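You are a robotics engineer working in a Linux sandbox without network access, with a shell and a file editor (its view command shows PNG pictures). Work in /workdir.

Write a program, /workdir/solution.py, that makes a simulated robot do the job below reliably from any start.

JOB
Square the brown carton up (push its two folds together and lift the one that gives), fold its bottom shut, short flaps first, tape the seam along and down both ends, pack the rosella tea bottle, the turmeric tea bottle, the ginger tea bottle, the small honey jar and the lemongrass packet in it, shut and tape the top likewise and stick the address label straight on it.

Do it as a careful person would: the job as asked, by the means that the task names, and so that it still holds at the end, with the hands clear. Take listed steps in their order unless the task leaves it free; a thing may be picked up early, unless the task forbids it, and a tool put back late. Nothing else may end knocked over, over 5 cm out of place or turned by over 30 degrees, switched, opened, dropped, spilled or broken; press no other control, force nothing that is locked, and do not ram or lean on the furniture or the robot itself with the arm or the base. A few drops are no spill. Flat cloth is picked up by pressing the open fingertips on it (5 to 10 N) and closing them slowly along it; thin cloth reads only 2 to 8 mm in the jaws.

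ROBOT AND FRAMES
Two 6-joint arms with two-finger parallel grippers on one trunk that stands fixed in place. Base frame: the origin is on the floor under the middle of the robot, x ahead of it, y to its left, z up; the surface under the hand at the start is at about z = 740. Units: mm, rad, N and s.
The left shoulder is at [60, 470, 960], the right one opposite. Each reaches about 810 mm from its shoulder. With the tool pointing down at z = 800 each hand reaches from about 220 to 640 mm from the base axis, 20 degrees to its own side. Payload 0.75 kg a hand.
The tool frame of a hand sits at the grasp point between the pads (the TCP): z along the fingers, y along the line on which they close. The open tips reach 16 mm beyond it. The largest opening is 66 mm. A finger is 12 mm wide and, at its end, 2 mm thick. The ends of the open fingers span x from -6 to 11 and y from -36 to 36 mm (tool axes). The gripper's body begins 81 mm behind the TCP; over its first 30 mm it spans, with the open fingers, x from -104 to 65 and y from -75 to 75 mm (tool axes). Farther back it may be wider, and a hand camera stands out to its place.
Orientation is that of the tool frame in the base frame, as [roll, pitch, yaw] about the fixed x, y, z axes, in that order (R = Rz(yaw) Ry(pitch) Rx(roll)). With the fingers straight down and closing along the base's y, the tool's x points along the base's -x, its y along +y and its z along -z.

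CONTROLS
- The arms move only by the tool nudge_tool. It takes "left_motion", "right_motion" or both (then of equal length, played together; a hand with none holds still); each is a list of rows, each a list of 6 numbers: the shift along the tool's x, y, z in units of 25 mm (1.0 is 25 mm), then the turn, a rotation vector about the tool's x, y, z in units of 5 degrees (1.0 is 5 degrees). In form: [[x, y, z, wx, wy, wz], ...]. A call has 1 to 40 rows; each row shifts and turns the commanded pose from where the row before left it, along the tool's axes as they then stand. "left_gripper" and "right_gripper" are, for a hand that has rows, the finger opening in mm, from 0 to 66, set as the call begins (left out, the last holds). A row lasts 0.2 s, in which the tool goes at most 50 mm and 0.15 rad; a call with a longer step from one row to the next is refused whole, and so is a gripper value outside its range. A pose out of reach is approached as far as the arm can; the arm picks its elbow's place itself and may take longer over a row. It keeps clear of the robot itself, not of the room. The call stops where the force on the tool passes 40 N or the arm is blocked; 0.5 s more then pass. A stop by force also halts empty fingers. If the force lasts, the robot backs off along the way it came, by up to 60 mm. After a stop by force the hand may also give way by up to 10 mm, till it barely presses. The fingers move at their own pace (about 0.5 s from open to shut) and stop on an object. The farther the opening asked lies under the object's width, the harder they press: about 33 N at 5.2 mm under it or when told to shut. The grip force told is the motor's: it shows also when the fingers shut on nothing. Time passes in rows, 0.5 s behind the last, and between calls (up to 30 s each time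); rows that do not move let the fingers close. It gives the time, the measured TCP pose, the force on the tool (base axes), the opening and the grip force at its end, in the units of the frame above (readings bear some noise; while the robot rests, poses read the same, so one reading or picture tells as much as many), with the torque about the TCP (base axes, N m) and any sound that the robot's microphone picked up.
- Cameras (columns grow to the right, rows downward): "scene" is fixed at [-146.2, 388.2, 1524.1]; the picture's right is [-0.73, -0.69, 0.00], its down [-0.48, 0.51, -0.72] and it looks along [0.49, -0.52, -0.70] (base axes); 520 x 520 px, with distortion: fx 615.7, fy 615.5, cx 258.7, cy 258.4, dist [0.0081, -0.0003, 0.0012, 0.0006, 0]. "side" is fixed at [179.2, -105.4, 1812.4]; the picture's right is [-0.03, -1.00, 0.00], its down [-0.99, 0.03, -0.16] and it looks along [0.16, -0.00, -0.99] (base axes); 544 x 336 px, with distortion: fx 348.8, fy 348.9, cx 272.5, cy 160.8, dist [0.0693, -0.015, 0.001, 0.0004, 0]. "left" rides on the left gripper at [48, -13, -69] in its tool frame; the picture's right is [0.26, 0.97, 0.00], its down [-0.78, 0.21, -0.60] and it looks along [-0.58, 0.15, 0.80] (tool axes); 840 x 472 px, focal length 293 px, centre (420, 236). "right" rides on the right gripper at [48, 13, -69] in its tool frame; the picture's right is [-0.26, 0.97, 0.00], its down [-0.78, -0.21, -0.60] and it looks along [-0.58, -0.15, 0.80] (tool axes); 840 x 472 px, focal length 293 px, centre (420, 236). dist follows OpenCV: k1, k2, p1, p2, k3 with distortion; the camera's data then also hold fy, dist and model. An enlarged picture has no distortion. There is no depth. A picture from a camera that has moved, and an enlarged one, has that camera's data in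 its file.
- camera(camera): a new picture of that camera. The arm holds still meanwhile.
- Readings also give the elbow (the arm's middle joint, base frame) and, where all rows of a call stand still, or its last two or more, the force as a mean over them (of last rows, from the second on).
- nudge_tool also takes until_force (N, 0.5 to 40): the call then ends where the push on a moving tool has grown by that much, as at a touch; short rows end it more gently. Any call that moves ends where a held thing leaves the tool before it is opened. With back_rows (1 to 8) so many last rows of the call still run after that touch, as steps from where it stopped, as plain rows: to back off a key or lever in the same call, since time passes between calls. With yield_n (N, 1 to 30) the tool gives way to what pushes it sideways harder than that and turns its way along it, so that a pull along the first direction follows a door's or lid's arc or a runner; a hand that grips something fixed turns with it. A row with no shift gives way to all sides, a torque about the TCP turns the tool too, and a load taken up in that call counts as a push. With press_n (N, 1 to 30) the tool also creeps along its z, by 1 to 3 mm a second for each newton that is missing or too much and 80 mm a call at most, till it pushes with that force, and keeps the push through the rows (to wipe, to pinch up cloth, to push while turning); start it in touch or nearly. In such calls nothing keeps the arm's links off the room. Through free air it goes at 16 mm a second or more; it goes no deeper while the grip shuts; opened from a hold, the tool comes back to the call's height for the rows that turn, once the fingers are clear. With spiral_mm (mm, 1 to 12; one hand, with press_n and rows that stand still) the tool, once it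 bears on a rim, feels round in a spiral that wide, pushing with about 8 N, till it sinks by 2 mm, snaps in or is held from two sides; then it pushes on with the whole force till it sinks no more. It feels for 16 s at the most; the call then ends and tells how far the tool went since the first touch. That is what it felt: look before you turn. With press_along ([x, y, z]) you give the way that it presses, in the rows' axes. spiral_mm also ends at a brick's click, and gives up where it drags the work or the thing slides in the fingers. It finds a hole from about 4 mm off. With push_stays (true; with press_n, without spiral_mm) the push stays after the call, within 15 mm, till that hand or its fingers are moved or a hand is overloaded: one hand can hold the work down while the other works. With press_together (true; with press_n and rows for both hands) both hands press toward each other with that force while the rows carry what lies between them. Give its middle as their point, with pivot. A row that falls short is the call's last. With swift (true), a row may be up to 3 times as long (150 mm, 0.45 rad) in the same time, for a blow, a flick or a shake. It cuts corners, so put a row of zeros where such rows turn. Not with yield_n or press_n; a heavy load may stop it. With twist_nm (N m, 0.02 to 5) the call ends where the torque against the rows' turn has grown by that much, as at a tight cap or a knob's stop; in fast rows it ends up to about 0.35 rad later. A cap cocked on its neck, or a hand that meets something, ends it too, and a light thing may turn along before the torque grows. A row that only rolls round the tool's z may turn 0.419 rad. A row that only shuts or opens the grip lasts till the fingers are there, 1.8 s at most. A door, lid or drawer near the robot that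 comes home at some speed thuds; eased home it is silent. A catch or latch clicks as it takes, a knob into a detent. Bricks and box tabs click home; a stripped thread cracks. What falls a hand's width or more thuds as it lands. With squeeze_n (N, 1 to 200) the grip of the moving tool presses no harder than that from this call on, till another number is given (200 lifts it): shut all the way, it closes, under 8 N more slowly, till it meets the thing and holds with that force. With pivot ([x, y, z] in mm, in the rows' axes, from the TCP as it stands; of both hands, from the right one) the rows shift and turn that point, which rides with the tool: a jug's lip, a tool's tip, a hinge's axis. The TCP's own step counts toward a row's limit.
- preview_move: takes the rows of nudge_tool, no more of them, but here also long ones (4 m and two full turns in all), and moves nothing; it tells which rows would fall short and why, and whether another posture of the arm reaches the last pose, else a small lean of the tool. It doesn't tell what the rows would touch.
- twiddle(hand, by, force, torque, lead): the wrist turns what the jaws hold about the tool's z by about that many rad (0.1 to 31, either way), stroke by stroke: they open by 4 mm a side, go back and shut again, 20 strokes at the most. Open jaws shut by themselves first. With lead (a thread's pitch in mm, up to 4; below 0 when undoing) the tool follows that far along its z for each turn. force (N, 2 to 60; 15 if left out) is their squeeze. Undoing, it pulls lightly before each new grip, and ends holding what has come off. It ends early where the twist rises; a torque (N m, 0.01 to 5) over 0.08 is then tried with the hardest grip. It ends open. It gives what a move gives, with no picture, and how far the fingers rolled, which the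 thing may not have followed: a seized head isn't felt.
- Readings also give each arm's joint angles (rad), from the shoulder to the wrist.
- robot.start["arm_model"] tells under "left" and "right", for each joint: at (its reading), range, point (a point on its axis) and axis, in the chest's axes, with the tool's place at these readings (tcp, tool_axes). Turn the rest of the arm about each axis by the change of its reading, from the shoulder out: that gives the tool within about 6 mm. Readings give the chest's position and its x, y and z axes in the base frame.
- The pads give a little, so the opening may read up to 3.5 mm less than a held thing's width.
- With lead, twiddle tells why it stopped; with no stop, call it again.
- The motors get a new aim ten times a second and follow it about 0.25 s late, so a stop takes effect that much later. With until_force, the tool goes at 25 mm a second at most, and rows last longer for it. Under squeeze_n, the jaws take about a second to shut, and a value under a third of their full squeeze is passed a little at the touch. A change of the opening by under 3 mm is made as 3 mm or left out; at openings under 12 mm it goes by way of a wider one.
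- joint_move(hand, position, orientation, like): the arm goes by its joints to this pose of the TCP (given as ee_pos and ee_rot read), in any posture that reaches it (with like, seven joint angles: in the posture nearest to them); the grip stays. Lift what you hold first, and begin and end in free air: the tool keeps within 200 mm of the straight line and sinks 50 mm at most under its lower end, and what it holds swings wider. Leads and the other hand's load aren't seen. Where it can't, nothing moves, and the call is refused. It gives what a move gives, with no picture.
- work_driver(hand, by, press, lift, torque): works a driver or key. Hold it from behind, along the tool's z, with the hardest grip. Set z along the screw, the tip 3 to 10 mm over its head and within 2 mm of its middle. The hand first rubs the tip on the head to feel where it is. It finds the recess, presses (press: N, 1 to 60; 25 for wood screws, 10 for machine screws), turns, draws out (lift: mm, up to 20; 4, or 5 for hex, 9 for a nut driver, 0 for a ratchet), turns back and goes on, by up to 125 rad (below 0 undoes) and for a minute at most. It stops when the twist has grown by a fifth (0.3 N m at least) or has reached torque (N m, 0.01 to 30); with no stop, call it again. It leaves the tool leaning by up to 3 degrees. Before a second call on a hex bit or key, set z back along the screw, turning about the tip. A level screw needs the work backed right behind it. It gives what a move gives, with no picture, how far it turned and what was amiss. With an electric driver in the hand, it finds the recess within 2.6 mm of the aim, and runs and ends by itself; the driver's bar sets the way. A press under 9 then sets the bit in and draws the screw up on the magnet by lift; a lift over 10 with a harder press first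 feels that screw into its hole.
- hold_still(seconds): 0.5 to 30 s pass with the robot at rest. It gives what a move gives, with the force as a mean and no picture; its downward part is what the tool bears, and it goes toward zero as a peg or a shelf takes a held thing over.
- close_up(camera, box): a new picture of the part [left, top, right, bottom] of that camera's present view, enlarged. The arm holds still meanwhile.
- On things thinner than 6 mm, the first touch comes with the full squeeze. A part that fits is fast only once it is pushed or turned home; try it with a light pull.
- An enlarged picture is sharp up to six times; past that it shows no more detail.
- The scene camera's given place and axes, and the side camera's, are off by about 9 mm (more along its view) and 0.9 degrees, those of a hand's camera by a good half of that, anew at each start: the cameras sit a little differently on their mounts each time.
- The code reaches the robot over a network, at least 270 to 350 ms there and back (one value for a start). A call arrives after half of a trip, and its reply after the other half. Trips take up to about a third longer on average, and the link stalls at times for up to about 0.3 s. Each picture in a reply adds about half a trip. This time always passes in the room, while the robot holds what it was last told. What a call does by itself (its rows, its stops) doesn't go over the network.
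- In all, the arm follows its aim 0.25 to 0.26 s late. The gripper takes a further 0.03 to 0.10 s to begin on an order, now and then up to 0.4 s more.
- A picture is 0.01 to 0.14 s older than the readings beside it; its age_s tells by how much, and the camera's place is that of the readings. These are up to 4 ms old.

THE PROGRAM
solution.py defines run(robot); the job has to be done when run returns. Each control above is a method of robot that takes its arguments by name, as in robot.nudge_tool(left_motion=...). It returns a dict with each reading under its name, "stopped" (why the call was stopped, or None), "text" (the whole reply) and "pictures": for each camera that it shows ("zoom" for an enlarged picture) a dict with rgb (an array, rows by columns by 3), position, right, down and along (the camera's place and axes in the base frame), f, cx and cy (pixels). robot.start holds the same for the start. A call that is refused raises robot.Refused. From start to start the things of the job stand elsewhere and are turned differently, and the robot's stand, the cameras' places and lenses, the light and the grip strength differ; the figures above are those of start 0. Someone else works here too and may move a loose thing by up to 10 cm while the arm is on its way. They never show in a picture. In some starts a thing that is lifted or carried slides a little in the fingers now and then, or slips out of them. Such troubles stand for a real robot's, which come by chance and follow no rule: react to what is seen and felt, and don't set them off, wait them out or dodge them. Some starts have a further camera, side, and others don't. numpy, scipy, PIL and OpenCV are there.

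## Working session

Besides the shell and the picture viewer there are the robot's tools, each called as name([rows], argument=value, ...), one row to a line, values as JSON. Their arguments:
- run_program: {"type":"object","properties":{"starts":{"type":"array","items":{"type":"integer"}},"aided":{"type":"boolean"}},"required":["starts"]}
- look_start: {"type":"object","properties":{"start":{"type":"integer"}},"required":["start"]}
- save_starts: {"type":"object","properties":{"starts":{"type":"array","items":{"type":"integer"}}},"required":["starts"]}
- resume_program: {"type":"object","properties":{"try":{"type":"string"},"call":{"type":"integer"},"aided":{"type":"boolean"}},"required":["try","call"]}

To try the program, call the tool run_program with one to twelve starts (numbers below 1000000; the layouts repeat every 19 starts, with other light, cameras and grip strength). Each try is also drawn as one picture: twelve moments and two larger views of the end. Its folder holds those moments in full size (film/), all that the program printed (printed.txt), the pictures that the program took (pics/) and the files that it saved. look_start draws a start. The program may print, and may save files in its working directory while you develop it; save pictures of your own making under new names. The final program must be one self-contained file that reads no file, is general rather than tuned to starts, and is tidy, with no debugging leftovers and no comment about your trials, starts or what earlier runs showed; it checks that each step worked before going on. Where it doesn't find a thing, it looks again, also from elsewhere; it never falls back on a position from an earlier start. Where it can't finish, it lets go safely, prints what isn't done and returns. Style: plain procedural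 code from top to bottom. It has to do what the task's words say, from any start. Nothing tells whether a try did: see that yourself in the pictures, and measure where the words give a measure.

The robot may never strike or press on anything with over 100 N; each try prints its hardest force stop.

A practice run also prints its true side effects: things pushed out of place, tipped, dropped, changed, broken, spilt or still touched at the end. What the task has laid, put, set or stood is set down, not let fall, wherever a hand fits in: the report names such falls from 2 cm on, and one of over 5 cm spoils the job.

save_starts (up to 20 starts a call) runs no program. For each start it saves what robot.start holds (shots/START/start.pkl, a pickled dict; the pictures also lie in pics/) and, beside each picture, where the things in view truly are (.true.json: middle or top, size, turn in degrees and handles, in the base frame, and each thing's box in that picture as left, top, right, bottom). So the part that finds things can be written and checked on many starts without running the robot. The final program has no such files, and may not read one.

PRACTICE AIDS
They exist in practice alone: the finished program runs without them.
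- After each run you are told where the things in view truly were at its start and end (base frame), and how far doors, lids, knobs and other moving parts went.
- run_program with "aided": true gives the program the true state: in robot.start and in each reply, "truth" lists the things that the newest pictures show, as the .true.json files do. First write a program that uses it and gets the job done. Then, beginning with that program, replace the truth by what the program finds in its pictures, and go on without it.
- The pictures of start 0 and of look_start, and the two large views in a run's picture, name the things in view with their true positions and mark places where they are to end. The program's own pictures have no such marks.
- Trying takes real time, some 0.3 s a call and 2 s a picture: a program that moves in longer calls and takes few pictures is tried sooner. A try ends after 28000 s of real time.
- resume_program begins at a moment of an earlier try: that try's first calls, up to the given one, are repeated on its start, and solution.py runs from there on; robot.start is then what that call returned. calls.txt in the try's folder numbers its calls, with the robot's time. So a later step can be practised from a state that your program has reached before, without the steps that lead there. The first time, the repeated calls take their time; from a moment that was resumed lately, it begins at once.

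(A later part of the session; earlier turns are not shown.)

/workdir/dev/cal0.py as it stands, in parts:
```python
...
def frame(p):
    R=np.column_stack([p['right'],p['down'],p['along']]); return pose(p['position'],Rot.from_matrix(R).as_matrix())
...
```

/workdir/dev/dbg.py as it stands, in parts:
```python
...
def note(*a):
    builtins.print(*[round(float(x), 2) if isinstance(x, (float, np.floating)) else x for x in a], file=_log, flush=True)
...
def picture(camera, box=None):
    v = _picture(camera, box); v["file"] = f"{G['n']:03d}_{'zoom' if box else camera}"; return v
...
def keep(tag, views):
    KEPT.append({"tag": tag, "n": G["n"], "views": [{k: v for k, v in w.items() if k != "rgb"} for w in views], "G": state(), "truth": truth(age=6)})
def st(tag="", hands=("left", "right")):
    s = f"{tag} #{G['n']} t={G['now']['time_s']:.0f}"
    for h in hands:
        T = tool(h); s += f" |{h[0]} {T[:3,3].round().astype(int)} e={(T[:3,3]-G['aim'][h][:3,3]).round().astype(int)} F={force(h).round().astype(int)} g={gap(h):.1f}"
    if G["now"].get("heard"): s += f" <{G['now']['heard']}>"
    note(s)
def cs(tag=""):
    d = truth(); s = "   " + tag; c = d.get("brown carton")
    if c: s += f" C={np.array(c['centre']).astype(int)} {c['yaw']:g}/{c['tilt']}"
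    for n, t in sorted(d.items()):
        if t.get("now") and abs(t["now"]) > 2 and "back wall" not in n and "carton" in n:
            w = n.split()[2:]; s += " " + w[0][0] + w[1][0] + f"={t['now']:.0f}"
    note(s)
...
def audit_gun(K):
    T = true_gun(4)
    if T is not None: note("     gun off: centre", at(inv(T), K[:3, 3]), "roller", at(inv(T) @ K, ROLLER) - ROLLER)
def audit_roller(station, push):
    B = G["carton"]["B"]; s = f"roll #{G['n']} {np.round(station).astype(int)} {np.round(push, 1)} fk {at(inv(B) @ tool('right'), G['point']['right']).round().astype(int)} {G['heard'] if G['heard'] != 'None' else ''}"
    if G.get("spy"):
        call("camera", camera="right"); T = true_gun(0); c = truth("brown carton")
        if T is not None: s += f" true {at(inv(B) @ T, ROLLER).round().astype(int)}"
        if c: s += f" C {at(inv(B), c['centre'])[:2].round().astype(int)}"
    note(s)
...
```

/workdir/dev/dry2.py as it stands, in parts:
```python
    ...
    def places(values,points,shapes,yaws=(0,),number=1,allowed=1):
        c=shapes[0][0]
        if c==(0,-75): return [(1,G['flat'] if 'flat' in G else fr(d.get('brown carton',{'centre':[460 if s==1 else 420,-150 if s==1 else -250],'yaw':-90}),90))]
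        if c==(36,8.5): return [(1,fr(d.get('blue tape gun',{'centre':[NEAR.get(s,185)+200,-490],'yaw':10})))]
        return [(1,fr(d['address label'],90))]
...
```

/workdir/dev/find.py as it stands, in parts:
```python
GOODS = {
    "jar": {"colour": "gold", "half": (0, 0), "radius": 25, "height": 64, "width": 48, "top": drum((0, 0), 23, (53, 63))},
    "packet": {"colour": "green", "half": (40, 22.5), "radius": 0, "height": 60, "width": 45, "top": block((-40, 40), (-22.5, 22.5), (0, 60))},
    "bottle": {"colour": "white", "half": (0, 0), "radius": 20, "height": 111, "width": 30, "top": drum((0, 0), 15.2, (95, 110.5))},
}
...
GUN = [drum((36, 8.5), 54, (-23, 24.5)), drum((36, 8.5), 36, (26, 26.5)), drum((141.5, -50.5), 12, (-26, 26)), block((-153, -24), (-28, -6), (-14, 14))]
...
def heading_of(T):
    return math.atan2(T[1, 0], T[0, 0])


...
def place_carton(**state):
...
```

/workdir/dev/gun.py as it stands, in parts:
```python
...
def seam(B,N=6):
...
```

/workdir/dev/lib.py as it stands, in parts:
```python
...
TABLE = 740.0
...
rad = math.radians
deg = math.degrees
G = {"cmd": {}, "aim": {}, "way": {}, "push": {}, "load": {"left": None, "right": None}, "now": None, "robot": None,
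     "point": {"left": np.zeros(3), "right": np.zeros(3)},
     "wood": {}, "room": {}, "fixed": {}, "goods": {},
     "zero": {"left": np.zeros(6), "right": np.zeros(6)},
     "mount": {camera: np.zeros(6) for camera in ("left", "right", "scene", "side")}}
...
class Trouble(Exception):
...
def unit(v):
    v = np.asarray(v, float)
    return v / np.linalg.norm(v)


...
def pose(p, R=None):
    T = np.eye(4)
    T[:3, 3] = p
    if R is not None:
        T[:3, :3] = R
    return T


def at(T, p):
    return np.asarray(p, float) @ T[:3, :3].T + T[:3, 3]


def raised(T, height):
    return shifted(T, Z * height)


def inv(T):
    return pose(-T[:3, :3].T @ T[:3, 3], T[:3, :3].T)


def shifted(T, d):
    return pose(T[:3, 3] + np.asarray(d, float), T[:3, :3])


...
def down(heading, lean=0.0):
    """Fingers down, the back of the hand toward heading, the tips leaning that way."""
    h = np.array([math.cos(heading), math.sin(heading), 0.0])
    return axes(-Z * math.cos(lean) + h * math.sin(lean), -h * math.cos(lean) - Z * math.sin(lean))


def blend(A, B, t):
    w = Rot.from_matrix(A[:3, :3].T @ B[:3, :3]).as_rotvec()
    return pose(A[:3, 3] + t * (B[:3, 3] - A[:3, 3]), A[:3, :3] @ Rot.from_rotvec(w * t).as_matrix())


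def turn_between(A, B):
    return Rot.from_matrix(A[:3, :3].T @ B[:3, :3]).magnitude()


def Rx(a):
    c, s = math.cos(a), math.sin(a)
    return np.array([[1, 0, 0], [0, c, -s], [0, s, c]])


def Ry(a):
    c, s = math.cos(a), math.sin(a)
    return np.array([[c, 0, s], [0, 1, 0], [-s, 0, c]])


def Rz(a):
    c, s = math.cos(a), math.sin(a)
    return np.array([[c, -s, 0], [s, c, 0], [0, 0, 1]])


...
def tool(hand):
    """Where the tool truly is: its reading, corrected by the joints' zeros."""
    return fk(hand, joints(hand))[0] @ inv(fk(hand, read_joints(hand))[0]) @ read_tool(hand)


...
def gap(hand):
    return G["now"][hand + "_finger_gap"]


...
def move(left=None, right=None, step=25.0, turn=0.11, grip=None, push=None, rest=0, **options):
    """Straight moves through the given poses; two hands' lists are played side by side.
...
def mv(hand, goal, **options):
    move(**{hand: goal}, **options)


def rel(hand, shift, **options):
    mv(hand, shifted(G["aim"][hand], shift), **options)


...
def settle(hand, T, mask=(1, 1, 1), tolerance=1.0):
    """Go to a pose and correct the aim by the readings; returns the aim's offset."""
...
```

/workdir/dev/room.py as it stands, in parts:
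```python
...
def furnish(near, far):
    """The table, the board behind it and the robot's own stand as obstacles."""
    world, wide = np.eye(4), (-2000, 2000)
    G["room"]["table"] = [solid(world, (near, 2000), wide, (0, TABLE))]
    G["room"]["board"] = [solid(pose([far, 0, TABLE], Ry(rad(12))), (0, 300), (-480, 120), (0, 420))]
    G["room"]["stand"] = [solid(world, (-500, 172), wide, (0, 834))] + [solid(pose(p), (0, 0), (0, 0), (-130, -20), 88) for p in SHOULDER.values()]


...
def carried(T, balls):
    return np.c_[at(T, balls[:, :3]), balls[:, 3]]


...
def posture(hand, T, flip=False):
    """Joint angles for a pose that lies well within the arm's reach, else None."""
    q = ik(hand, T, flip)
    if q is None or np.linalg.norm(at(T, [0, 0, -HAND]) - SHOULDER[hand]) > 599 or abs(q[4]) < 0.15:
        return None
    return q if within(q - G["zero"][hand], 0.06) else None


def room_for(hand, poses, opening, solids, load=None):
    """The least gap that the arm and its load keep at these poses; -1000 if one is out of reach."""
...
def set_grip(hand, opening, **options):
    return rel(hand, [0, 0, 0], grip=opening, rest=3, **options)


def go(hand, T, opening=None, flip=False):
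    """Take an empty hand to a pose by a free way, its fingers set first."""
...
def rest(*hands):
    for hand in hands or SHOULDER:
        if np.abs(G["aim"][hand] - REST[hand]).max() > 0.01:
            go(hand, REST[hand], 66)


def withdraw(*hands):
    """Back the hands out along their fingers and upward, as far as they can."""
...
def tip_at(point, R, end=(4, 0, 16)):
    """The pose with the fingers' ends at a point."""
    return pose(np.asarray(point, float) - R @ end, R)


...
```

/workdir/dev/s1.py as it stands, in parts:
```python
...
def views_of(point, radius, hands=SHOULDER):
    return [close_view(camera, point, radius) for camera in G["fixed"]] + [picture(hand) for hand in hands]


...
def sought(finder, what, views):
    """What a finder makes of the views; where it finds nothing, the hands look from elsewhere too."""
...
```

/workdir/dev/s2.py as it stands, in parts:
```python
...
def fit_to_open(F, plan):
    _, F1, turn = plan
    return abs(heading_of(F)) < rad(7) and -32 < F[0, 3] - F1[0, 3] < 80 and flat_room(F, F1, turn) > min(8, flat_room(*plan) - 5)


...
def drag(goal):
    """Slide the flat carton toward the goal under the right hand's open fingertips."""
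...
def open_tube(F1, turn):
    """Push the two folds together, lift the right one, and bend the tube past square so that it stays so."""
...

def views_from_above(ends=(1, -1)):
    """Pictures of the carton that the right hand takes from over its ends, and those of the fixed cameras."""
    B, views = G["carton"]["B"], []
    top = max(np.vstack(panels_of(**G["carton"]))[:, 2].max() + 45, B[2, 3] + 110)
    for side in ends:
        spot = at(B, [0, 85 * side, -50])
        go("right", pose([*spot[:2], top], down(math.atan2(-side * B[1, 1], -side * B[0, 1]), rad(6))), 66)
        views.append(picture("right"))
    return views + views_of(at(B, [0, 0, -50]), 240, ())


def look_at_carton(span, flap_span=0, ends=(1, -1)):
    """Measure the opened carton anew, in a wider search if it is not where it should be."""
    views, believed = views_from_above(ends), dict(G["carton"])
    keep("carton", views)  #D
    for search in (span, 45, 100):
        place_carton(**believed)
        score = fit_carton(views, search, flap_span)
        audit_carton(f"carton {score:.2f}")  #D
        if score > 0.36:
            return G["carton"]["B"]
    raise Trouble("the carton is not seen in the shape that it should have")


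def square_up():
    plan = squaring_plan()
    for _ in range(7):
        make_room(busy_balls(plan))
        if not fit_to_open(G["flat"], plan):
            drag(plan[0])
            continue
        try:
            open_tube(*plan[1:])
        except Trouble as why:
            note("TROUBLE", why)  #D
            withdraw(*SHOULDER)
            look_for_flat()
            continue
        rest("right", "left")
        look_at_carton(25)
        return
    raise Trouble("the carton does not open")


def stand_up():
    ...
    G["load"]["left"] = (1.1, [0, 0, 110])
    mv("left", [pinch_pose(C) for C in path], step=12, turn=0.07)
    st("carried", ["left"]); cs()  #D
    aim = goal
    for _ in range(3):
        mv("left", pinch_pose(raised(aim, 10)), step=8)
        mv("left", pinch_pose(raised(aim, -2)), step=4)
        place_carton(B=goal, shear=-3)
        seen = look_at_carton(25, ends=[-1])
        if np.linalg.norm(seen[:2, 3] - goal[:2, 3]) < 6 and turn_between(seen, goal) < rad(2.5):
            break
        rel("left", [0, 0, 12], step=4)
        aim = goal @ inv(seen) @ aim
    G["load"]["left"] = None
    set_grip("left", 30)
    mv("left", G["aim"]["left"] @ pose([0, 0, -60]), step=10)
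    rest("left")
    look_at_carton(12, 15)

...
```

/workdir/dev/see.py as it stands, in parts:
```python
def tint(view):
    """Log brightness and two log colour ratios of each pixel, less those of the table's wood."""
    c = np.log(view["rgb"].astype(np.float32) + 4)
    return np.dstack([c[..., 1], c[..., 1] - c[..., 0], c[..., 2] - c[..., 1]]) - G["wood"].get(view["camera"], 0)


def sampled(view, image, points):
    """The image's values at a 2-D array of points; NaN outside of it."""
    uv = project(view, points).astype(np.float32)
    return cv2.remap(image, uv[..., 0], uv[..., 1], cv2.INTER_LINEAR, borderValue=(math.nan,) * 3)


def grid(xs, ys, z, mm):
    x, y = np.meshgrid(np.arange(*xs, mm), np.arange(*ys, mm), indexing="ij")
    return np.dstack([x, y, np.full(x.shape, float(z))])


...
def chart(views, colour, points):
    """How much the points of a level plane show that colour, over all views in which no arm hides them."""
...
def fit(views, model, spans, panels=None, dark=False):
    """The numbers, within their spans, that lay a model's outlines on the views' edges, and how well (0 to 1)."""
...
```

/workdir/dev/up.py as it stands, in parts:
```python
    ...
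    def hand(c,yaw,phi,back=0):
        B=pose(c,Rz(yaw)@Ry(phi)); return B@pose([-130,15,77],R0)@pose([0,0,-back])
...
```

View /tmp/a.png

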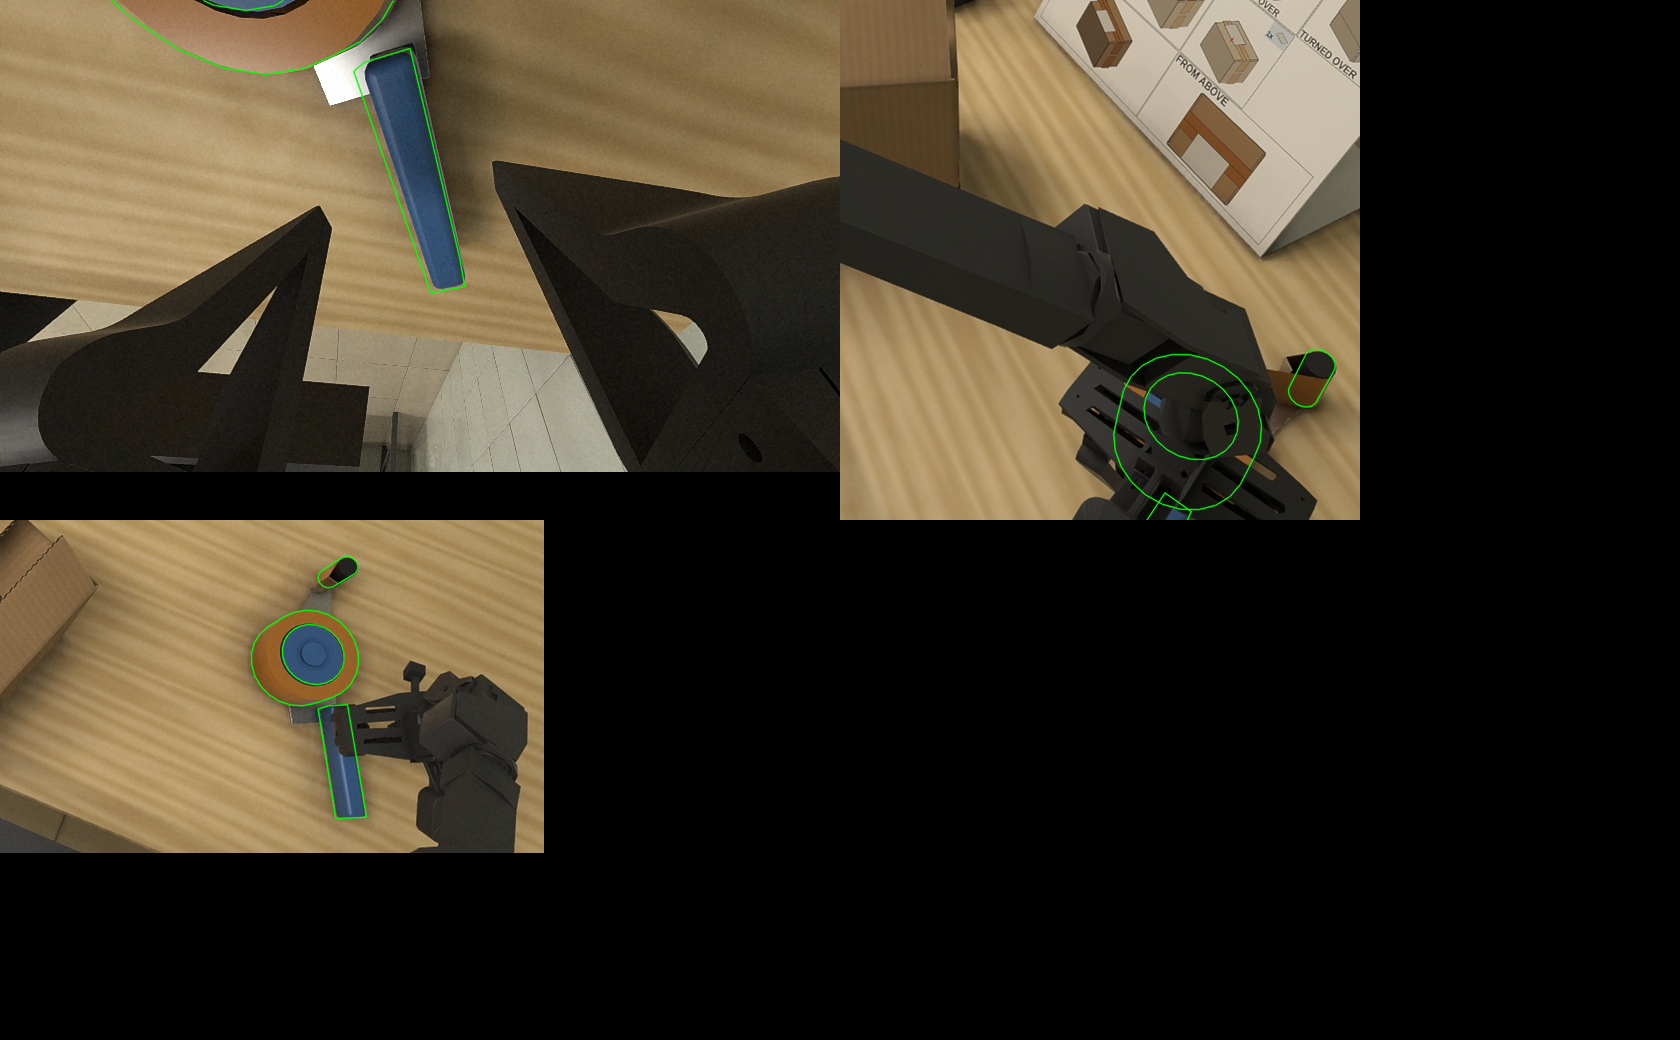

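```bash
cd /workdir/dev
cat > t11.py <<'E'
exec(open('/workdir/dev/kp.py').read())
for wx in (355,385):
  B=pose([wx,-160,878],Rz(rad(68))); place_carton(B=B,shear=0,flaps=[-28,-28,0,0],depth=138); furnish(185,600); S=G['room']['carton']+G['room']['stand']
  def best(name,spots,heads,leans,tilts=(0,),depths=(3,),alongs=(0,),n=4):
    g=GOODS[name]; out=[]
    for sp in spots:
      for h in heads:
        for l in leans:
          for t in tilts:
            for d in depths:
              for a in alongs:
                F=B@pose([*sp,-132],Rx(rad(t))); Q=F@pose(Rz(rad(h))@[a,0,g['height']-d],down(rad(h),rad(l)))
                up=953+10-746
                r=room_for('right',[raised(Q,z) for z in np.linspace(0,up,9)],g['width']+10,S)
                q=posture('right',Q)
                out.append((round(r,1),sp,h,l,t,d,a,None if q is None else q.round(1).tolist()))
    for o in sorted(out,key=lambda o:-o[0])[:n]: print(wx,name,o)
  best('jar',[(25,-47),(-25,-47),(35,-47)],range(-180,180,15),range(0,40,5),depths=(0,6),n=6)
  best('packet',[(0,49),(12,49),(24,49),(-12,49),(-24,49)],(0,180),range(0,36,4),(8,12),(0,6),(0,),n=6)
  for x in (49,0,-49): best('bottle',[(x,0)],range(-180,180,15),range(0,36,6),depths=(5,),n=3)
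E
python3 t11.py 2>&1 | grep -v -i warn
```

```text
355 jar (12.6, (35, -47), -30, 30, 0, 0, 0, [0.8, 0.4, 2.0, -0.3, 0.2, 0.3])
355 jar (12.6, (35, -47), -30, 30, 0, 6, 0, [0.8, 0.4, 2.0, -0.3, 0.2, 0.4])
355 jar (9.5, (25, -47), -45, 25, 0, 0, 0, [0.8, 0.4, 1.9, -0.4, 0.4, 0.8])
355 jar (9.5, (-25, -47), -135, 25, 0, 0, 0, [0.9, 0.6, 1.6, -0.4, 1.2, 2.3])
355 jar (9.0, (25, -47), -30, 25, 0, 0, 0, [0.8, 0.4, 2.0, -0.1, 0.3, 0.2])
355 jar (9.0, (25, -47), -30, 25, 0, 6, 0, [0.8, 0.4, 2.0, -0.1, 0.3, 0.2])
355 packet (6.5, (24, 49), 0, 20, 12, 0, 0, [0.8, 0.4, 1.9, 0.6, 0.6, -0.9])
355 packet (6.5, (24, 49), 0, 20, 12, 6, 0, [0.8, 0.5, 1.9, 0.6, 0.6, -0.9])
355 packet (6.5, (-24, 49), 180, 20, 12, 0, 0, [0.8, 0.6, 1.6, 0.1, 1.3, 2.7])
355 packet (6.5, (-24, 49), 180, 20, 12, 6, 0, [0.8, 0.7, 1.6, 0.1, 1.3, 2.7])
355 packet (5.4, (24, 49), 0, 20, 8, 0, 0, [0.8, 0.4, 2.0, 0.5, 0.5, -0.8])
355 packet (5.4, (-24, 49), 180, 20, 8, 0, 0, [0.9, 0.6, 1.6, 0.0, 1.3, 2.8])
355 bottle (15.9, (49, 0), 0, 18, 0, 5, 0, [0.8, 0.4, 1.8, 0.2, 0.7, -0.5])
355 bottle (15.6, (49, 0), 0, 24, 0, 5, 0, [0.8, 0.4, 1.9, 0.3, 0.5, -0.6])
355 bottle (14.6, (49, 0), 0, 30, 0, 5, 0, [0.8, 0.3, 2.0, 0.5, 0.4, -0.9])
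355 bottle (28.9, (0, 0), -45, 6, 0, 5, 0, [0.8, 0.4, 1.8, -0.1, 0.9, 0.5])
355 bottle (28.9, (0, 0), 135, 6, 0, 5, 0, [0.8, 0.5, 1.6, 0.0, 1.1, -2.8])
355 bottle (28.8, (0, 0), -30, 6, 0, 5, 0, [0.8, 0.4, 1.8, -0.0, 0.9, 0.2])
355 bottle (15.9, (-49, 0), -180, 18, 0, 5, 0, [0.8, 0.5, 1.7, -0.1, 1.3, 2.8])
355 bottle (15.6, (-49, 0), -180, 24, 0, 5, 0, [0.8, 0.5, 1.6, -0.1, 1.4, 2.8])
355 bottle (11.4, (-49, 0), -180, 12, 0, 5, 0, [0.8, 0.4, 1.8, -0.1, 1.2, 2.8])
385 jar (12.6, (35, -47), -30, 30, 0, 0, 0, [0.7, 0.5, 1.9, -0.1, 0.3, 0.1])
385 jar (12.6, (35, -47), -30, 30, 0, 6, 0, [0.7, 0.5, 1.9, -0.1, 0.2, 0.2])
385 jar (9.5, (25, -47), -45, 25, 0, 0, 0, [0.8, 0.5, 1.8, -0.4, 0.4, 0.7])
385 jar (9.5, (-25, -47), -135, 25, 0, 0, 0, [0.8, 0.7, 1.5, -0.4, 1.2, 2.2])
385 jar (9.0, (25, -47), -30, 25, 0, 0, 0, [0.7, 0.5, 1.9, -0.0, 0.4, 0.1])
385 jar (9.0, (25, -47), -30, 25, 0, 6, 0, [0.7, 0.5, 1.9, -0.0, 0.4, 0.1])
385 packet (6.5, (24, 49), 0, 20, 12, 0, 0, [0.7, 0.5, 1.8, 0.6, 0.7, -0.9])
385 packet (6.5, (24, 49), 0, 20, 12, 6, 0, [0.7, 0.5, 1.9, 0.6, 0.6, -0.9])
385 packet (6.5, (-24, 49), 180, 20, 12, 0, 0, [0.8, 0.7, 1.4, 0.1, 1.4, 2.7])
385 packet (6.5, (-24, 49), 180, 20, 12, 6, 0, [0.8, 0.7, 1.5, 0.1, 1.4, 2.7])
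385 packet (5.4, (24, 49), 0, 20, 8, 0, 0, [0.7, 0.5, 1.9, 0.5, 0.6, -0.8])
385 packet (5.4, (-24, 49), 180, 20, 8, 0, 0, [0.8, 0.7, 1.5, 0.0, 1.4, 2.8])
385 bottle (15.9, (49, 0), 0, 18, 0, 5, 0, [0.7, 0.5, 1.7, 0.2, 0.7, -0.6])
385 bottle (15.6, (49, 0), 0, 24, 0, 5, 0, [0.7, 0.4, 1.8, 0.3, 0.6, -0.7])
385 bottle (14.6, (49, 0), 0, 30, 0, 5, 0, [0.7, 0.4, 1.9, 0.5, 0.5, -0.9])
385 bottle (28.9, (0, 0), -45, 6, 0, 5, 0, [0.8, 0.4, 1.7, -0.0, 0.9, 0.4])
385 bottle (28.9, (0, 0), 135, 6, 0, 5, 0, [0.7, 0.5, 1.5, 0.0, 1.2, -2.8])
385 bottle (28.8, (0, 0), -30, 6, 0, 5, 0, [0.8, 0.4, 1.7, -0.0, 0.9, 0.1])
385 bottle (15.9, (-49, 0), -180, 18, 0, 5, 0, [0.8, 0.5, 1.6, -0.1, 1.3, 2.8])
385 bottle (15.6, (-49, 0), -180, 24, 0, 5, 0, [0.8, 0.6, 1.5, -0.2, 1.5, 2.8])
385 bottle (11.4, (-49, 0), -180, 12, 0, 5, 0, [0.8, 0.5, 1.7, -0.1, 1.2, 2.8])
```

```bash
cd /workdir/dev; cp s4.py /tmp/s4_069.py; cat > s4.py <<'E'


NOSE, ROLLER, HANDLE = np.array([153.5, -17, -29]), np.array([141.5, -50.5, 0]), np.array([-58, -17, -6])
SWIVEL = 40
GUN_STAND = pose([375, -490, TABLE + 29], Rz(rad(12)))


def on_gun(K, rise=0, turn=math.pi):
    """The hand's pose on the gun that lay in frame K and is raised about its nose; at first it swivels in the jaws."""
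    return K @ pose(NOSE + Ry(rad(rise)) @ (G["handle"] - NOSE), Ry(rad(max(0, rise - SWIVEL))) @ down(turn))


def over_seam(B, y, z, pitch, x=0):
    """The hand's pose that brings the gun's roller to a point of the rim's frame."""
    return B @ pose([x, y, z], Rx(-rad(pitch)) @ np.column_stack([-Z, -Y, -X])) @ pose(-ROLLER) @ G["in gun"]


def bear_gun(D):
    """Note the hand's pose in the frame of the gun that it carries."""
    G["in gun"], G["handle"] = D, np.array([D[0, 3], *HANDLE[1:]])
    G["point"]["right"], G["load"]["right"] = at(inv(D), ROLLER), (4.5, at(inv(D), [20, 0, 0]))


def holds_gun():
    return 17 < gap("right") < 30


def slide_path(K, goal, turn):
    return [on_gun(blend(K, goal, t), 2, turn) for t in np.linspace(0, 1, 9)]


def hoist_path():
    """From the reared gun to the gun that hangs beside the carton, the long way round, which unwinds the wrist."""
    B = G["carton"]["B"]
    first, last = raised(on_gun(GUN_STAND, 64), 30), over_seam(B, -175, 0, 0, -260)
    turn = math.pi + heading_of(B) - heading_of(GUN_STAND)
    return [pose(blend(first, last, t)[:3, 3], Rz(turn * t) @ on_gun(GUN_STAND, 64 + 26 * t)[:3, :3]) for t in np.linspace(0, 1, 9)]


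def look_for_gun():
    rest("right")
    G["gun"] = sought(find_gun, "tape gun", [picture("right")] + views_of(G["gun"][:3, 3], 280, ()))


def grip_gun(turn):
    """Close on the lying gun's handle after a last look at it."""
    K = G["gun"]
    go("right", raised(on_gun(K, 0, turn), 75), 60)
    offset = settle("right", raised(on_gun(K, 0, turn), 45), (1, 1, 0), 1.5)
    view, points = picture("right"), grid(*(K[:2, 3:] + [-220, 220]), TABLE + 36, 2)
    score, seen = places(chart([view], "blue", points), points, [((-88, -17), (64, 10), 0)], [heading_of(K)])[0]
    note("handle", round(score, 2), at(inv(K), seen[:3, 3])[:2]); keep("hover", [view])  #D
    if score < 0.3 or (np.abs(at(inv(K), seen[:3, 3])[:2]) > [22, 9]).any():
        raise Trouble("the tape gun is not where it was")
    mv("right", shifted(on_gun(K, 0, turn), offset), step=6)
    rel("right", [0, 0, 0], grip=0, rest=5, squeeze_n=200)
    st("gun gripped", ["right"])  #D
    if not holds_gun():
        raise Trouble("the tape gun is not in the jaws")


def leave_gun():
    G["load"]["right"], G["point"]["right"], G["handle"] = None, np.zeros(3), HANDLE
    set_grip("right", 60)
    withdraw("right")


def gauge_gun():
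    """Measure how the gun hangs in the jaws."""
    K = tool("right") @ inv(G["in gun"])
    views = views_of(K[:3, 3], 200, ["right"])
    keep("gauge", views)  #D

    def hanging(x):
        return K @ pose(G["handle"] + [x[1], 0, x[2]], Ry(rad(x[0])) @ Rz(rad(x[3]))) @ pose(-G["handle"])

    for spans in ((10, 10, 6, 4), (20, 25, 8, 6)):
        x, score = fit(views, lambda x: [at(hanging(x), part) for part in GUN], spans, dark=True)
        note("gauge", x, round(score, 2)); audit_gun(hanging(x))  #D
        if holds_gun() and score > 0.45:
            return bear_gun(inv(hanging(x)) @ tool("right"))
    raise Trouble("the tape gun does not hang right in the jaws")


def take_gun():
    """Slide the gun to where the arm can swing it, rear it up and lift it."""
    G["handle"], home = HANDLE, G.setdefault("gun home", G["gun"])
    if np.linalg.norm((home - G["gun"])[:3, 3]) > 35:
        G["gun home"] = G["gun"]
    if room_for("right", slide_path(G["gun"], GUN_STAND, math.pi), 22, []) < 0:
        grip_gun(0)
        mv("right", slide_path(G["gun"], GUN_STAND, 0) + [on_gun(GUN_STAND, 0, 0)], step=8, turn=0.05)
        leave_gun()
        G["gun"] = GUN_STAND
    grip_gun(math.pi)
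    mv("right", slide_path(G["gun"], GUN_STAND, math.pi), step=8, turn=0.05)
    mv("right", [on_gun(GUN_STAND, rise) for rise in (10, 20, 30, 40, 50, 62)], step=12)
    if not holds_gun():
        raise Trouble("the tape gun slipped from the jaws")
    bear_gun(pose(HANDLE, Ry(-rad(SWIVEL)) @ down(math.pi)))
    del G["room"]["gun"]
    mv("right", hoist_path(), step=18)


def put_gun_back():
    """Stand the gun on its nose, lay it down and slide it to where it lay."""
    home = G["gun home"]
    mv("right", hoist_path()[::-1], step=18)
    mv("right", on_gun(GUN_STAND, 62), step=5)
    G["load"]["right"], G["point"]["right"] = None, np.zeros(3)
    mv("right", [on_gun(GUN_STAND, rise) for rise in (50, 40, 30, 20, 10, 2)], step=10)
    for share in np.linspace(0, 1, 11):
        end = pose(home[:3, 3], blend(home, GUN_STAND, share)[:3, :3])
        if room_for("right", slide_path(GUN_STAND, end, math.pi), 22, []) > 0:
            mv("right", slide_path(GUN_STAND, end, math.pi) + [on_gun(end)], step=8, turn=0.05)
            note("gun turned by", round(deg(turn_between(home, end))))  #D
            break
    G["gun"] = end


def astride(z):
    """The left hand, open, with a fingertip on each long flap."""
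    return G["carton"]["B"] @ tip_at([0, 30, z], down(rad(-102), rad(50)))


def beside_seam(z):
    return G["carton"]["B"] @ tip_at([52, -10, z], down(rad(-160), rad(42)))


def hold_shut(hand_at, opening, heights):
    """Press the left hand's fingertips down on the long flaps."""
    for z, push in heights:
        mv("left", hand_at(z), push=[0, 0, -push], grip=opening, step=10 if z > 25 else 5, rest=2 * (z < 5))
    st("hold", ["left"]); cs()  #D
    if not -9 < (tool("left") - hand_at(0))[2, 3] < 14:
        raise Trouble("the flaps are not held shut")


def roller():
    """Where the gun's roller is, along the seam and over the rim."""
    return at(inv(G["carton"]["B"]) @ tool("right"), G["point"]["right"])[1:]


def roll(stations, push=(0, 0), step=5, **options):
    """Roll the gun through stations (y, z, pitch) while the left hand holds the carton against it; returns what was heard."""
    B = G["carton"]["B"]
    f = B[:3, :3] @ [0, *push]
    move(G["aim"]["left"], [over_seam(B, *s) for s in stations], step, push={"right": f, "left": [-0.7 * f[0], -0.7 * f[1], -14]}, **options)
    heard = str(G["now"].get("heard"))
    audit_roller(stations[-1], push, heard)  #D
    if not holds_gun() or np.abs(roller() - stations[-1][:2]).max() > 27:
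        raise Trouble("the tape gun does not follow the carton")
    return heard


def tape_end(side, heights, pitch):
    """Press the roller on an end wall till the tape takes, and roll it through these heights."""
    roll([(135 * side, heights[0], pitch), (124 * side, heights[0], pitch)], step=4)
    for push in (6.5, 7.5, 8.5):
        if "rip" in roll([(124 * side, heights[0], pitch)], (-push * side, 0), rest=3):
            break
    roll([(124 * side, z, pitch) for z in heights[1:]], (-push * side, 0))


def tape_top(stations):
    """Roll along the seam; downward the arm is stiff, so the aim follows the height at which the roller is found."""
    for y in stations:
        if roller()[1] < -2:
            raise Trouble("the tape gun is not on the flaps")
        roll([(y, roller()[1], 0)], (1, -8), rest=1)


def first_pitch():
    """How far the gun's nose can be turned toward the far end before the hand nears the board or the end of its reach."""
    B, butt = G["carton"]["B"], carried(inv(G["in gun"]), np.array([[-143, -17, 0, 20.0]]))
    for pitch in (-24, -21, -18, -15):
        if room_for("right", [over_seam(B, -138, z, pitch) for z in (-56, 8)], 22, G["room"]["board"], butt) > 12:
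            return pitch
    return -12


def lay_tape():
    """One strip up the far end, along the seam and down the near end, where the blade cuts it."""
    B, pitch = G["carton"]["B"], first_pitch()
    go("left", astride(80), 66)
    hold_shut(astride, 66, ((60, 0), (40, 2), (20, 8), (4, 13), (2, 16)))
    mv("right", [over_seam(B, -152, -30, -5, -110), over_seam(B, -146, -56, pitch + 5)], step=18)
    gauge_gun()
    tape_end(-1, (-56, 4), pitch)
    roll([(-130, 6, pitch), (-128, 22, pitch / 2), (-118, 34, 0)], step=4)
    gauge_gun()
    roll([(-105, 28, 0), (-101, 13, 0)], step=3)
    tape_top((-101, -101, -80, -48))
    rel("left", [0, 0, 0], rest=2)
    rel("left", [0, 20, 35], step=10)
    hold_shut(beside_seam, 0, ((30, 0), (2, 0), (2, 12)))
    tape_top((-10, 30, 70, 100, 116))
    roll([(130, 24, 5), (138, 18, 60)], turn=0.06)
    gauge_gun()
    roll([(140, 0, 60)])
    tape_end(1, (-14, -57), 60)
    for pitch in (48, 40, 33, 26):
        if "snap" in roll([(124, -57, pitch)], (-6, 0), turn=0.03):
            return
    raise Trouble("the blade does not cut the tape")


def leave_seam():
    """Take the gun off the carton, from wherever it is, and then the left hand."""
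    B, (y, z) = G["carton"]["B"], roller()
    pitch = deg(math.atan2(*-(inv(B) @ G["aim"]["right"] @ inv(G["in gun"]))[1:3, 0]))
    out = y + 30 * np.sign(y) * (z < 5)
    if np.abs(G["aim"]["right"] - hoist_path()[-1]).max() > 1:
        mv("right", over_seam(B, out, z + 8, pitch), step=6)
        mv("right", [over_seam(B, out, 40, max(0, min(pitch, 30))), over_seam(B, min(out, -60), 50, 0, -220), hoist_path()[-1]], step=18)
    rel("left", [0, 0, 0], rest=2)
    rel("left", [0, 30, 60], step=10)
    rest("left")


def taped(views):
    """Whether tape is seen all along the seam and down both ends, by its colour against the card beside it."""
    B, slope, xs = G["carton"]["B"], math.tan(rad(G["carton"]["shear"])), (-50, -12, 12, 50)
    faces = [(Z, [[(x, y, 3) for x in xs] for y in range(-100, 101, 10)])]
    faces += [(side * Y, [[(x, side * 113.5 + x * slope, z) for x in xs] for z in (-14, -22, -30, -38)]) for side in (-1, 1)]
    shares = []
    for normal, cells in faces:
        points, seen = at(B, cells), False
        for view in views:
            if unit(view["T"][:3, 3] - points.mean((0, 1))) @ B[:3, :3] @ normal > 0.2:
                c = sampled(view, cv2.blur(tint(view), (3, 3)), points)[..., 1:]
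                tape, card = c[:, 1:3], c[:, [0, 3]]
                seen = seen | ((tape - card < [-0.08, -0.12]).all(-1) & (np.abs(card + [0.05, 0]) < [0.12, 0.22]).all(-1))
        shares.append(np.mean(np.atleast_2d(seen).any(1)))
    note("taped", np.round(shares, 2).tolist())  #D
    return min(shares) > 0.9


def tape_seam():
    """Tape the folded flaps, put the gun back and see that the tape lies as it should."""
    for _ in range(5):
        try:
            take_gun()
            try:
                gauge_gun()
                lay_tape()
            except Trouble as why:
                note("TROUBLE", why)  #D
            leave_seam()
            if holds_gun():
                gauge_gun()
                put_gun_back()
        except Trouble as why:
            note("TROUBLE", why)  #D
            if holds_gun() and tool("right")[2, 3] > TABLE + 60:
                put_gun_back()
        leave_gun()
        look_for_gun()
        place_carton(flaps=[70, 70, 90, 90])
        views = look_at_carton(15, 30, out=160)
        if taped(views):
            return place_carton(flaps=[90, 90, 90, 90])
    raise Trouble("the tape does not hold")
E
python3 - <<'E'
s=open('s2.py').read()
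s=s.replace('def views_from_above(ends=(1, -1)):','def views_from_above(ends, out):').replace("spot = at(B, [0, 85 * side, -50])","spot = at(B, [0, out * side, -50])")
s=s.replace('def look_at_carton(span, flap_span=0, ends=(1, -1)):\n    """Measure the opened carton anew, in a wider search if it is not where it should be."""\n    views, believed = views_from_above(ends), dict(G["carton"])',
 'def look_at_carton(span, flap_span=0, ends=(1, -1), out=85):\n    """Measure the opened carton anew, in a wider search if it is not where it should be; returns the views."""\n    views, believed = views_from_above(ends, out), dict(G["carton"])')
s=s.replace('''        if score > 0.36:
            return G["carton"]["B"]''','''        if score > 0.36:
            return views''')
s=s.replace("        seen = look_at_carton(25, ends=[-1])\n","        look_at_carton(25, ends=[-1])\n        seen = G[\"carton\"][\"B\"]\n")
s=s.replace('''        if not fit_to_open(G["flat"], plan):
            drag(plan[0])
            continue
        try:
            open_tube(*plan[1:])''','''        try:
            if not fit_to_open(G["flat"], plan):
                drag(plan[0])
                continue
            open_tube(*plan[1:])''')
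open('s2.py','w').write(s)
s=open('dbg.py').read()
s=s.replace("def audit_roller(station, push):","def audit_roller(station, push, heard):").replace("{G['heard'] if G['heard'] != 'None' else ''}","{heard if heard != 'None' else ''}")
open('dbg.py','w').write(s)
E
./log 57 | cut -c1-200 | head -40; ./log 63 | cut -c1-260 | head -14; ./log 64 | cut -c1-200 | head -30
```

```text
## /workdir/runs/057_start14
[336.3 -124. 947.]
0 t=398 |l [385 -38 875] e=[0. 0. 0.] F=[1 -1 3] g=0 |r [278 -215 880] e=[0. 0. 0.] F=[-1 -1 5] g=66 STOP right hand out of reach, approached as far as the arm can <right hand out of reach, approached
0 t=400 |l [383 -41 877] e=[0. 0. 0.] F=[-4 6 0] g=0 |r [278 -215 880] e=[0. 0. 0.] F=[0 -1 7] g=66 STOP right hand out of reach, approached as far as the arm can <right hand out of reach, approached 
0 t=401 |l [374 -54 882] e=[0. 0. 0.] F=[-5 7 0] g=0 |r [278 -215 880] e=[0. 0. 0.] F=[-1 -2 5] g=66 STOP right hand out of reach, approached as far as the arm can <right hand out of reach, approached
z1 C=[286 -197 881] -31.1/90 bb=90.4 bt=-0.1 fb=90.3 ft=1.3 lb=91.1 lw=87.4 rb=92.3
0 t=404 |l [390 -76 963] e=[5.7 0.7 17.2] F=[5 8 -5] g=0 |r [319 -246 924] e=[-0.9 0.2 -1.9] F=[-5 -8 -8] g=66
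z2 C=[322 -228 926] -19.1/86 bb=90.4 bt=0.1 fb=90.3 ft=1 lb=91.1 rb=92.3 rw=87.4
60 t=410 |l [391 -75 964] e=[6.9 1.3 17.8] F=[5 9 -4] g=0 |r [321 -246 926] e=[-0.8 1.7 1.1] F=[-8 -8 3] g=66
z3_000 C=[322 -228 924] -23.1/90 bb=90.3 bt=0.1 fb=90.3 ft=1 lb=91.1 rb=91.7 rw=87.4
120 t=414 |l [390 -76 967] e=[6.5 0.2 21.1] F=[4 8 -3] g=0 |r [321 -245 929] e=[-1.3 2. 0.1] F=[1 -9 -9] g=66
z3_060 C=[327 -227 920] 166.8/83 bb=90.3 bt=0.1 fb=90.3 ft=1 lb=91.1 rb=91 rw=87.4
180 t=420 |l [390 -77 967] e=[5.7 -0.3 21.2] F=[5 8 -2] g=0 |r [321 -246 930] e=[2.9 -0.8 0.9] F=[-1 -9 1] g=66
z3_120 C=[335 -232 924] 160.8/84 bb=90.3 bt=0.1 fb=90.2 ft=1 lb=91.1 lw=87.4 rb=90.5 rw=87.4
180 t=422 |l [393 -78 884] e=[9.1 -1.6 15.6] F=[5 9 4] g=0 |r [317 -246 852] e=[-0.6 -0.3 0.4] F=[-6 -12 4] g=66
180 t=424 |l [394 -78 869] e=[10.4 -1.3 15.] F=[5 9 3] g=0 |r [318 -245 837] e=[0. -0. 0.3] F=[-5 -12 5] g=66
z4 C=[332 -232 831] 159.8/86 bb=90.3 bt=0.1 fb=90.2 ft=1 lb=91.1 lw=87.4 rb=90 rw=87.4
180 t=426 |l [397 -76 867] e=[12.8 0.8 12.8] F=[2 1 1] g=0 |r [318 -245 838] e=[0. 0.4 0.7] F=[-2 -2 1] g=66
180 t=428 |l [395 -62 870] e=[3.9 -4.4 15.7] F=[7 -10 -4] g=0 |r [313 -261 838] e=[2.7 2.6 1.3] F=[3 2 2] g=66
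180 t=430 |l [395 -43 1050] e=[-1.7 1. 16.2] F=[2 -2 -5] g=0 |r [305 -278 1017] e=[0.2 -0.2 0.4] F=[1 0 -5] g=66
z5 C=[334 -236 807] 155.8/90 bt=0.1 fb=90.2 ft=0.9 lw=87.4 rb=90 rw=87.4
## /workdir/runs/063_start14
 small honey jar (array([316.2, 138.8, 772.]), 88.8, 0)
 small honey jar (array([316.2, 138.8, 772.]), 88.8, 0)
 small honey jar (array([316.2, 138.8, 772.]), 88.8, 0)
grip t=403 |l [316 139 798] e=[-0.8 0.7 -1.5] F=[-1 2 1] g=48
set t=412 |l [331 380 799] e=[0.8 0.3 1.4] F=[0 0 9] g=48
 turmeric tea bottle (array([246.6, 177.7, 795.]), -91.2, 0)
 turmeric tea bottle (array([246.6, 177.7, 795.]), -91.2, 0)
 turmeric tea bottle (array([246.6, 177.7, 795.]), -91.2, 0)
grip t=431 |l [247 179 845] e=[-0.4 -1.3 -0.5] F=[1 -2 2] g=29
set t=440 |l [421 380 845] e=[1.1 -0.3 2.2] F=[-1 0 9] g=29
at t=457 |l [421 174 821] e=[-1.4 1.4 -1.5] F=[-4 5 4] g=24
grip t=459 |l [422 174 824] e=[-0.5 1.3 1.3] F=[-6 7 11] g=1
 label {'centre': array([477.7, 176.2, 819.]), 'yaw': -89.2, 'tilt': 0, 'foot_top_z': [815.0, 823.0]} None
## /workdir/runs/064_start14
[336.3 -124. 947.] [0.5 0.8 0.]
over t=483 |l [287 -137 1032] e=[-0.9 0.7 -1.3] F=[-2 11 -1] g=0 |r [321 -500 877] e=[-1. -0.3 1.7] F=[1 -1 -4] g=60
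 [-37.1 -14.4 54.] -0.1 37 [969.0, 1032.0] {}
60 t=486 |l [286 -137 1014] e=[-1.2 -0.2 -1.5] F=[0 0 3] g=0 |r [321 -500 877] e=[-1. -0.3 1.7] F=[0 0 -4] g=60
 [-38.2 -12.7 35.] -0.1 37 [951.0, 1014.0] {}
45 t=488 |l [278 -133 1003] e=[-1.3 -1.5 2.4] F=[1 -13 -2] g=0 |r [321 -500 877] e=[-1. -0.3 1.7] F=[1 0 -4] g=60
 [-39.2 -7.4 29.] -0.1 31 [949.0, 1003.0] {}
30 t=490 |l [274 -128 984] e=[0.1 0.3 -1.3] F=[0 -2 3] g=0 |r [321 -500 877] e=[-1. -0.3 1.7] F=[2 -1 -4] g=60
 [-36.7 -5.7 19.] -0.1 19 [949.0, 984.0] {}
18 t=492 |l [271 -127 972] e=[-0.8 -0.5 -0.9] F=[0 -2 3] g=0 |r [321 -500 877] e=[-1. -0.3 1.7] F=[1 0 -4] g=60
 [-38.3 -3.2 13.] -0.1 11 [949.0, 972.0] {}
10 t=493 |l [270 -126 964] e=[-0.6 0.3 -1.1] F=[0 -2 3] g=0 |r [321 -500 877] e=[-1. -0.3 1.7] F=[0 0 -4] g=60
 [-37.5 -2.7 9.] -0.1 2 [949.0, 964.0] {}
press -38 t=510 |l [270 -126 963] e=[-0.7 0.4 -1.9] F=[0 -1 2] g=0 |r [353 -176 967] e=[0. -0.7 1.9] F=[3 0 15] g=44
 [-37.5 -2.7 9.] -0.1 0 [949.0, 964.0] {}
press 0 t=516 |l [270 -126 963] e=[-0.8 0.3 -1.9] F=[0 -1 4] g=0 |r [320 -155 967] e=[-0.4 0.1 2.2] F=[3 0 18] g=44
 [-38. -1.8 9.] -0.1 0 [949.0, 964.0] {}
open t=518 |l [270 -126 964] e=[-0.3 0.3 -1.6] F=[0 -1 3] g=12 |r [320 -155 967] e=[-0.2 0.1 1.9] F=[3 0 18] g=44
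 [-37.2 -1.3 6.] -0.1 0 [949.0, 958.0] {}
back 10 t=520 |l [262 -121 967] e=[-0.5 0.2 0.1] F=[1 -13 -3] g=12 |r [320 -155 967] e=[-0.2 0.2 1.9] F=[3 1 18] g=44
 [-37.2 -1.3 6.] -0.1 0 [949.0, 958.0] {}
back 20 t=522 |l [253 -115 968] e=[-0.3 0.1 0.5] F=[3 -13 -3] g=12 |r [320 -155 967] e=[-0.2 0.2 1.9] F=[3 1 18] g=44
 [-37.2 -1.3 4.] -0.1 0 [949.0, 953.0] {}
back 35 t=524 |l [241 -108 968] e=[-0.5 -0.5 0.5] F=[0 -11 -3] g=12 |r [320 -155 967] e=[-0.2 0.2 1.9] F=[3 0 18] g=44
 [-37.2 -1.3 3.] -0.1 0 [949.0, 952.0] {}
back 60 t=526 |l [219 -95 968] e=[-0.8 -0.5 0.9] F=[0 -10 -2] g=12 |r [320 -155 967] e=[-0.2 0.2 1.9] F=[3 0 17] g=44
 [-37.2 -1.3 3.] -0.1 0 [949.0, 952.0] {}
press 38 t=534 |l [201 -34 1037] e=[1.6 0.3 -0.1] F=[0 -9 -1] g=12 |r [289 -135 967] e=[0.7 0.6 2.1] F=[3 2 19] g=44
 [-36.3 -0.8 2.] -0.1 0 [949.0, 949.0] {}
```

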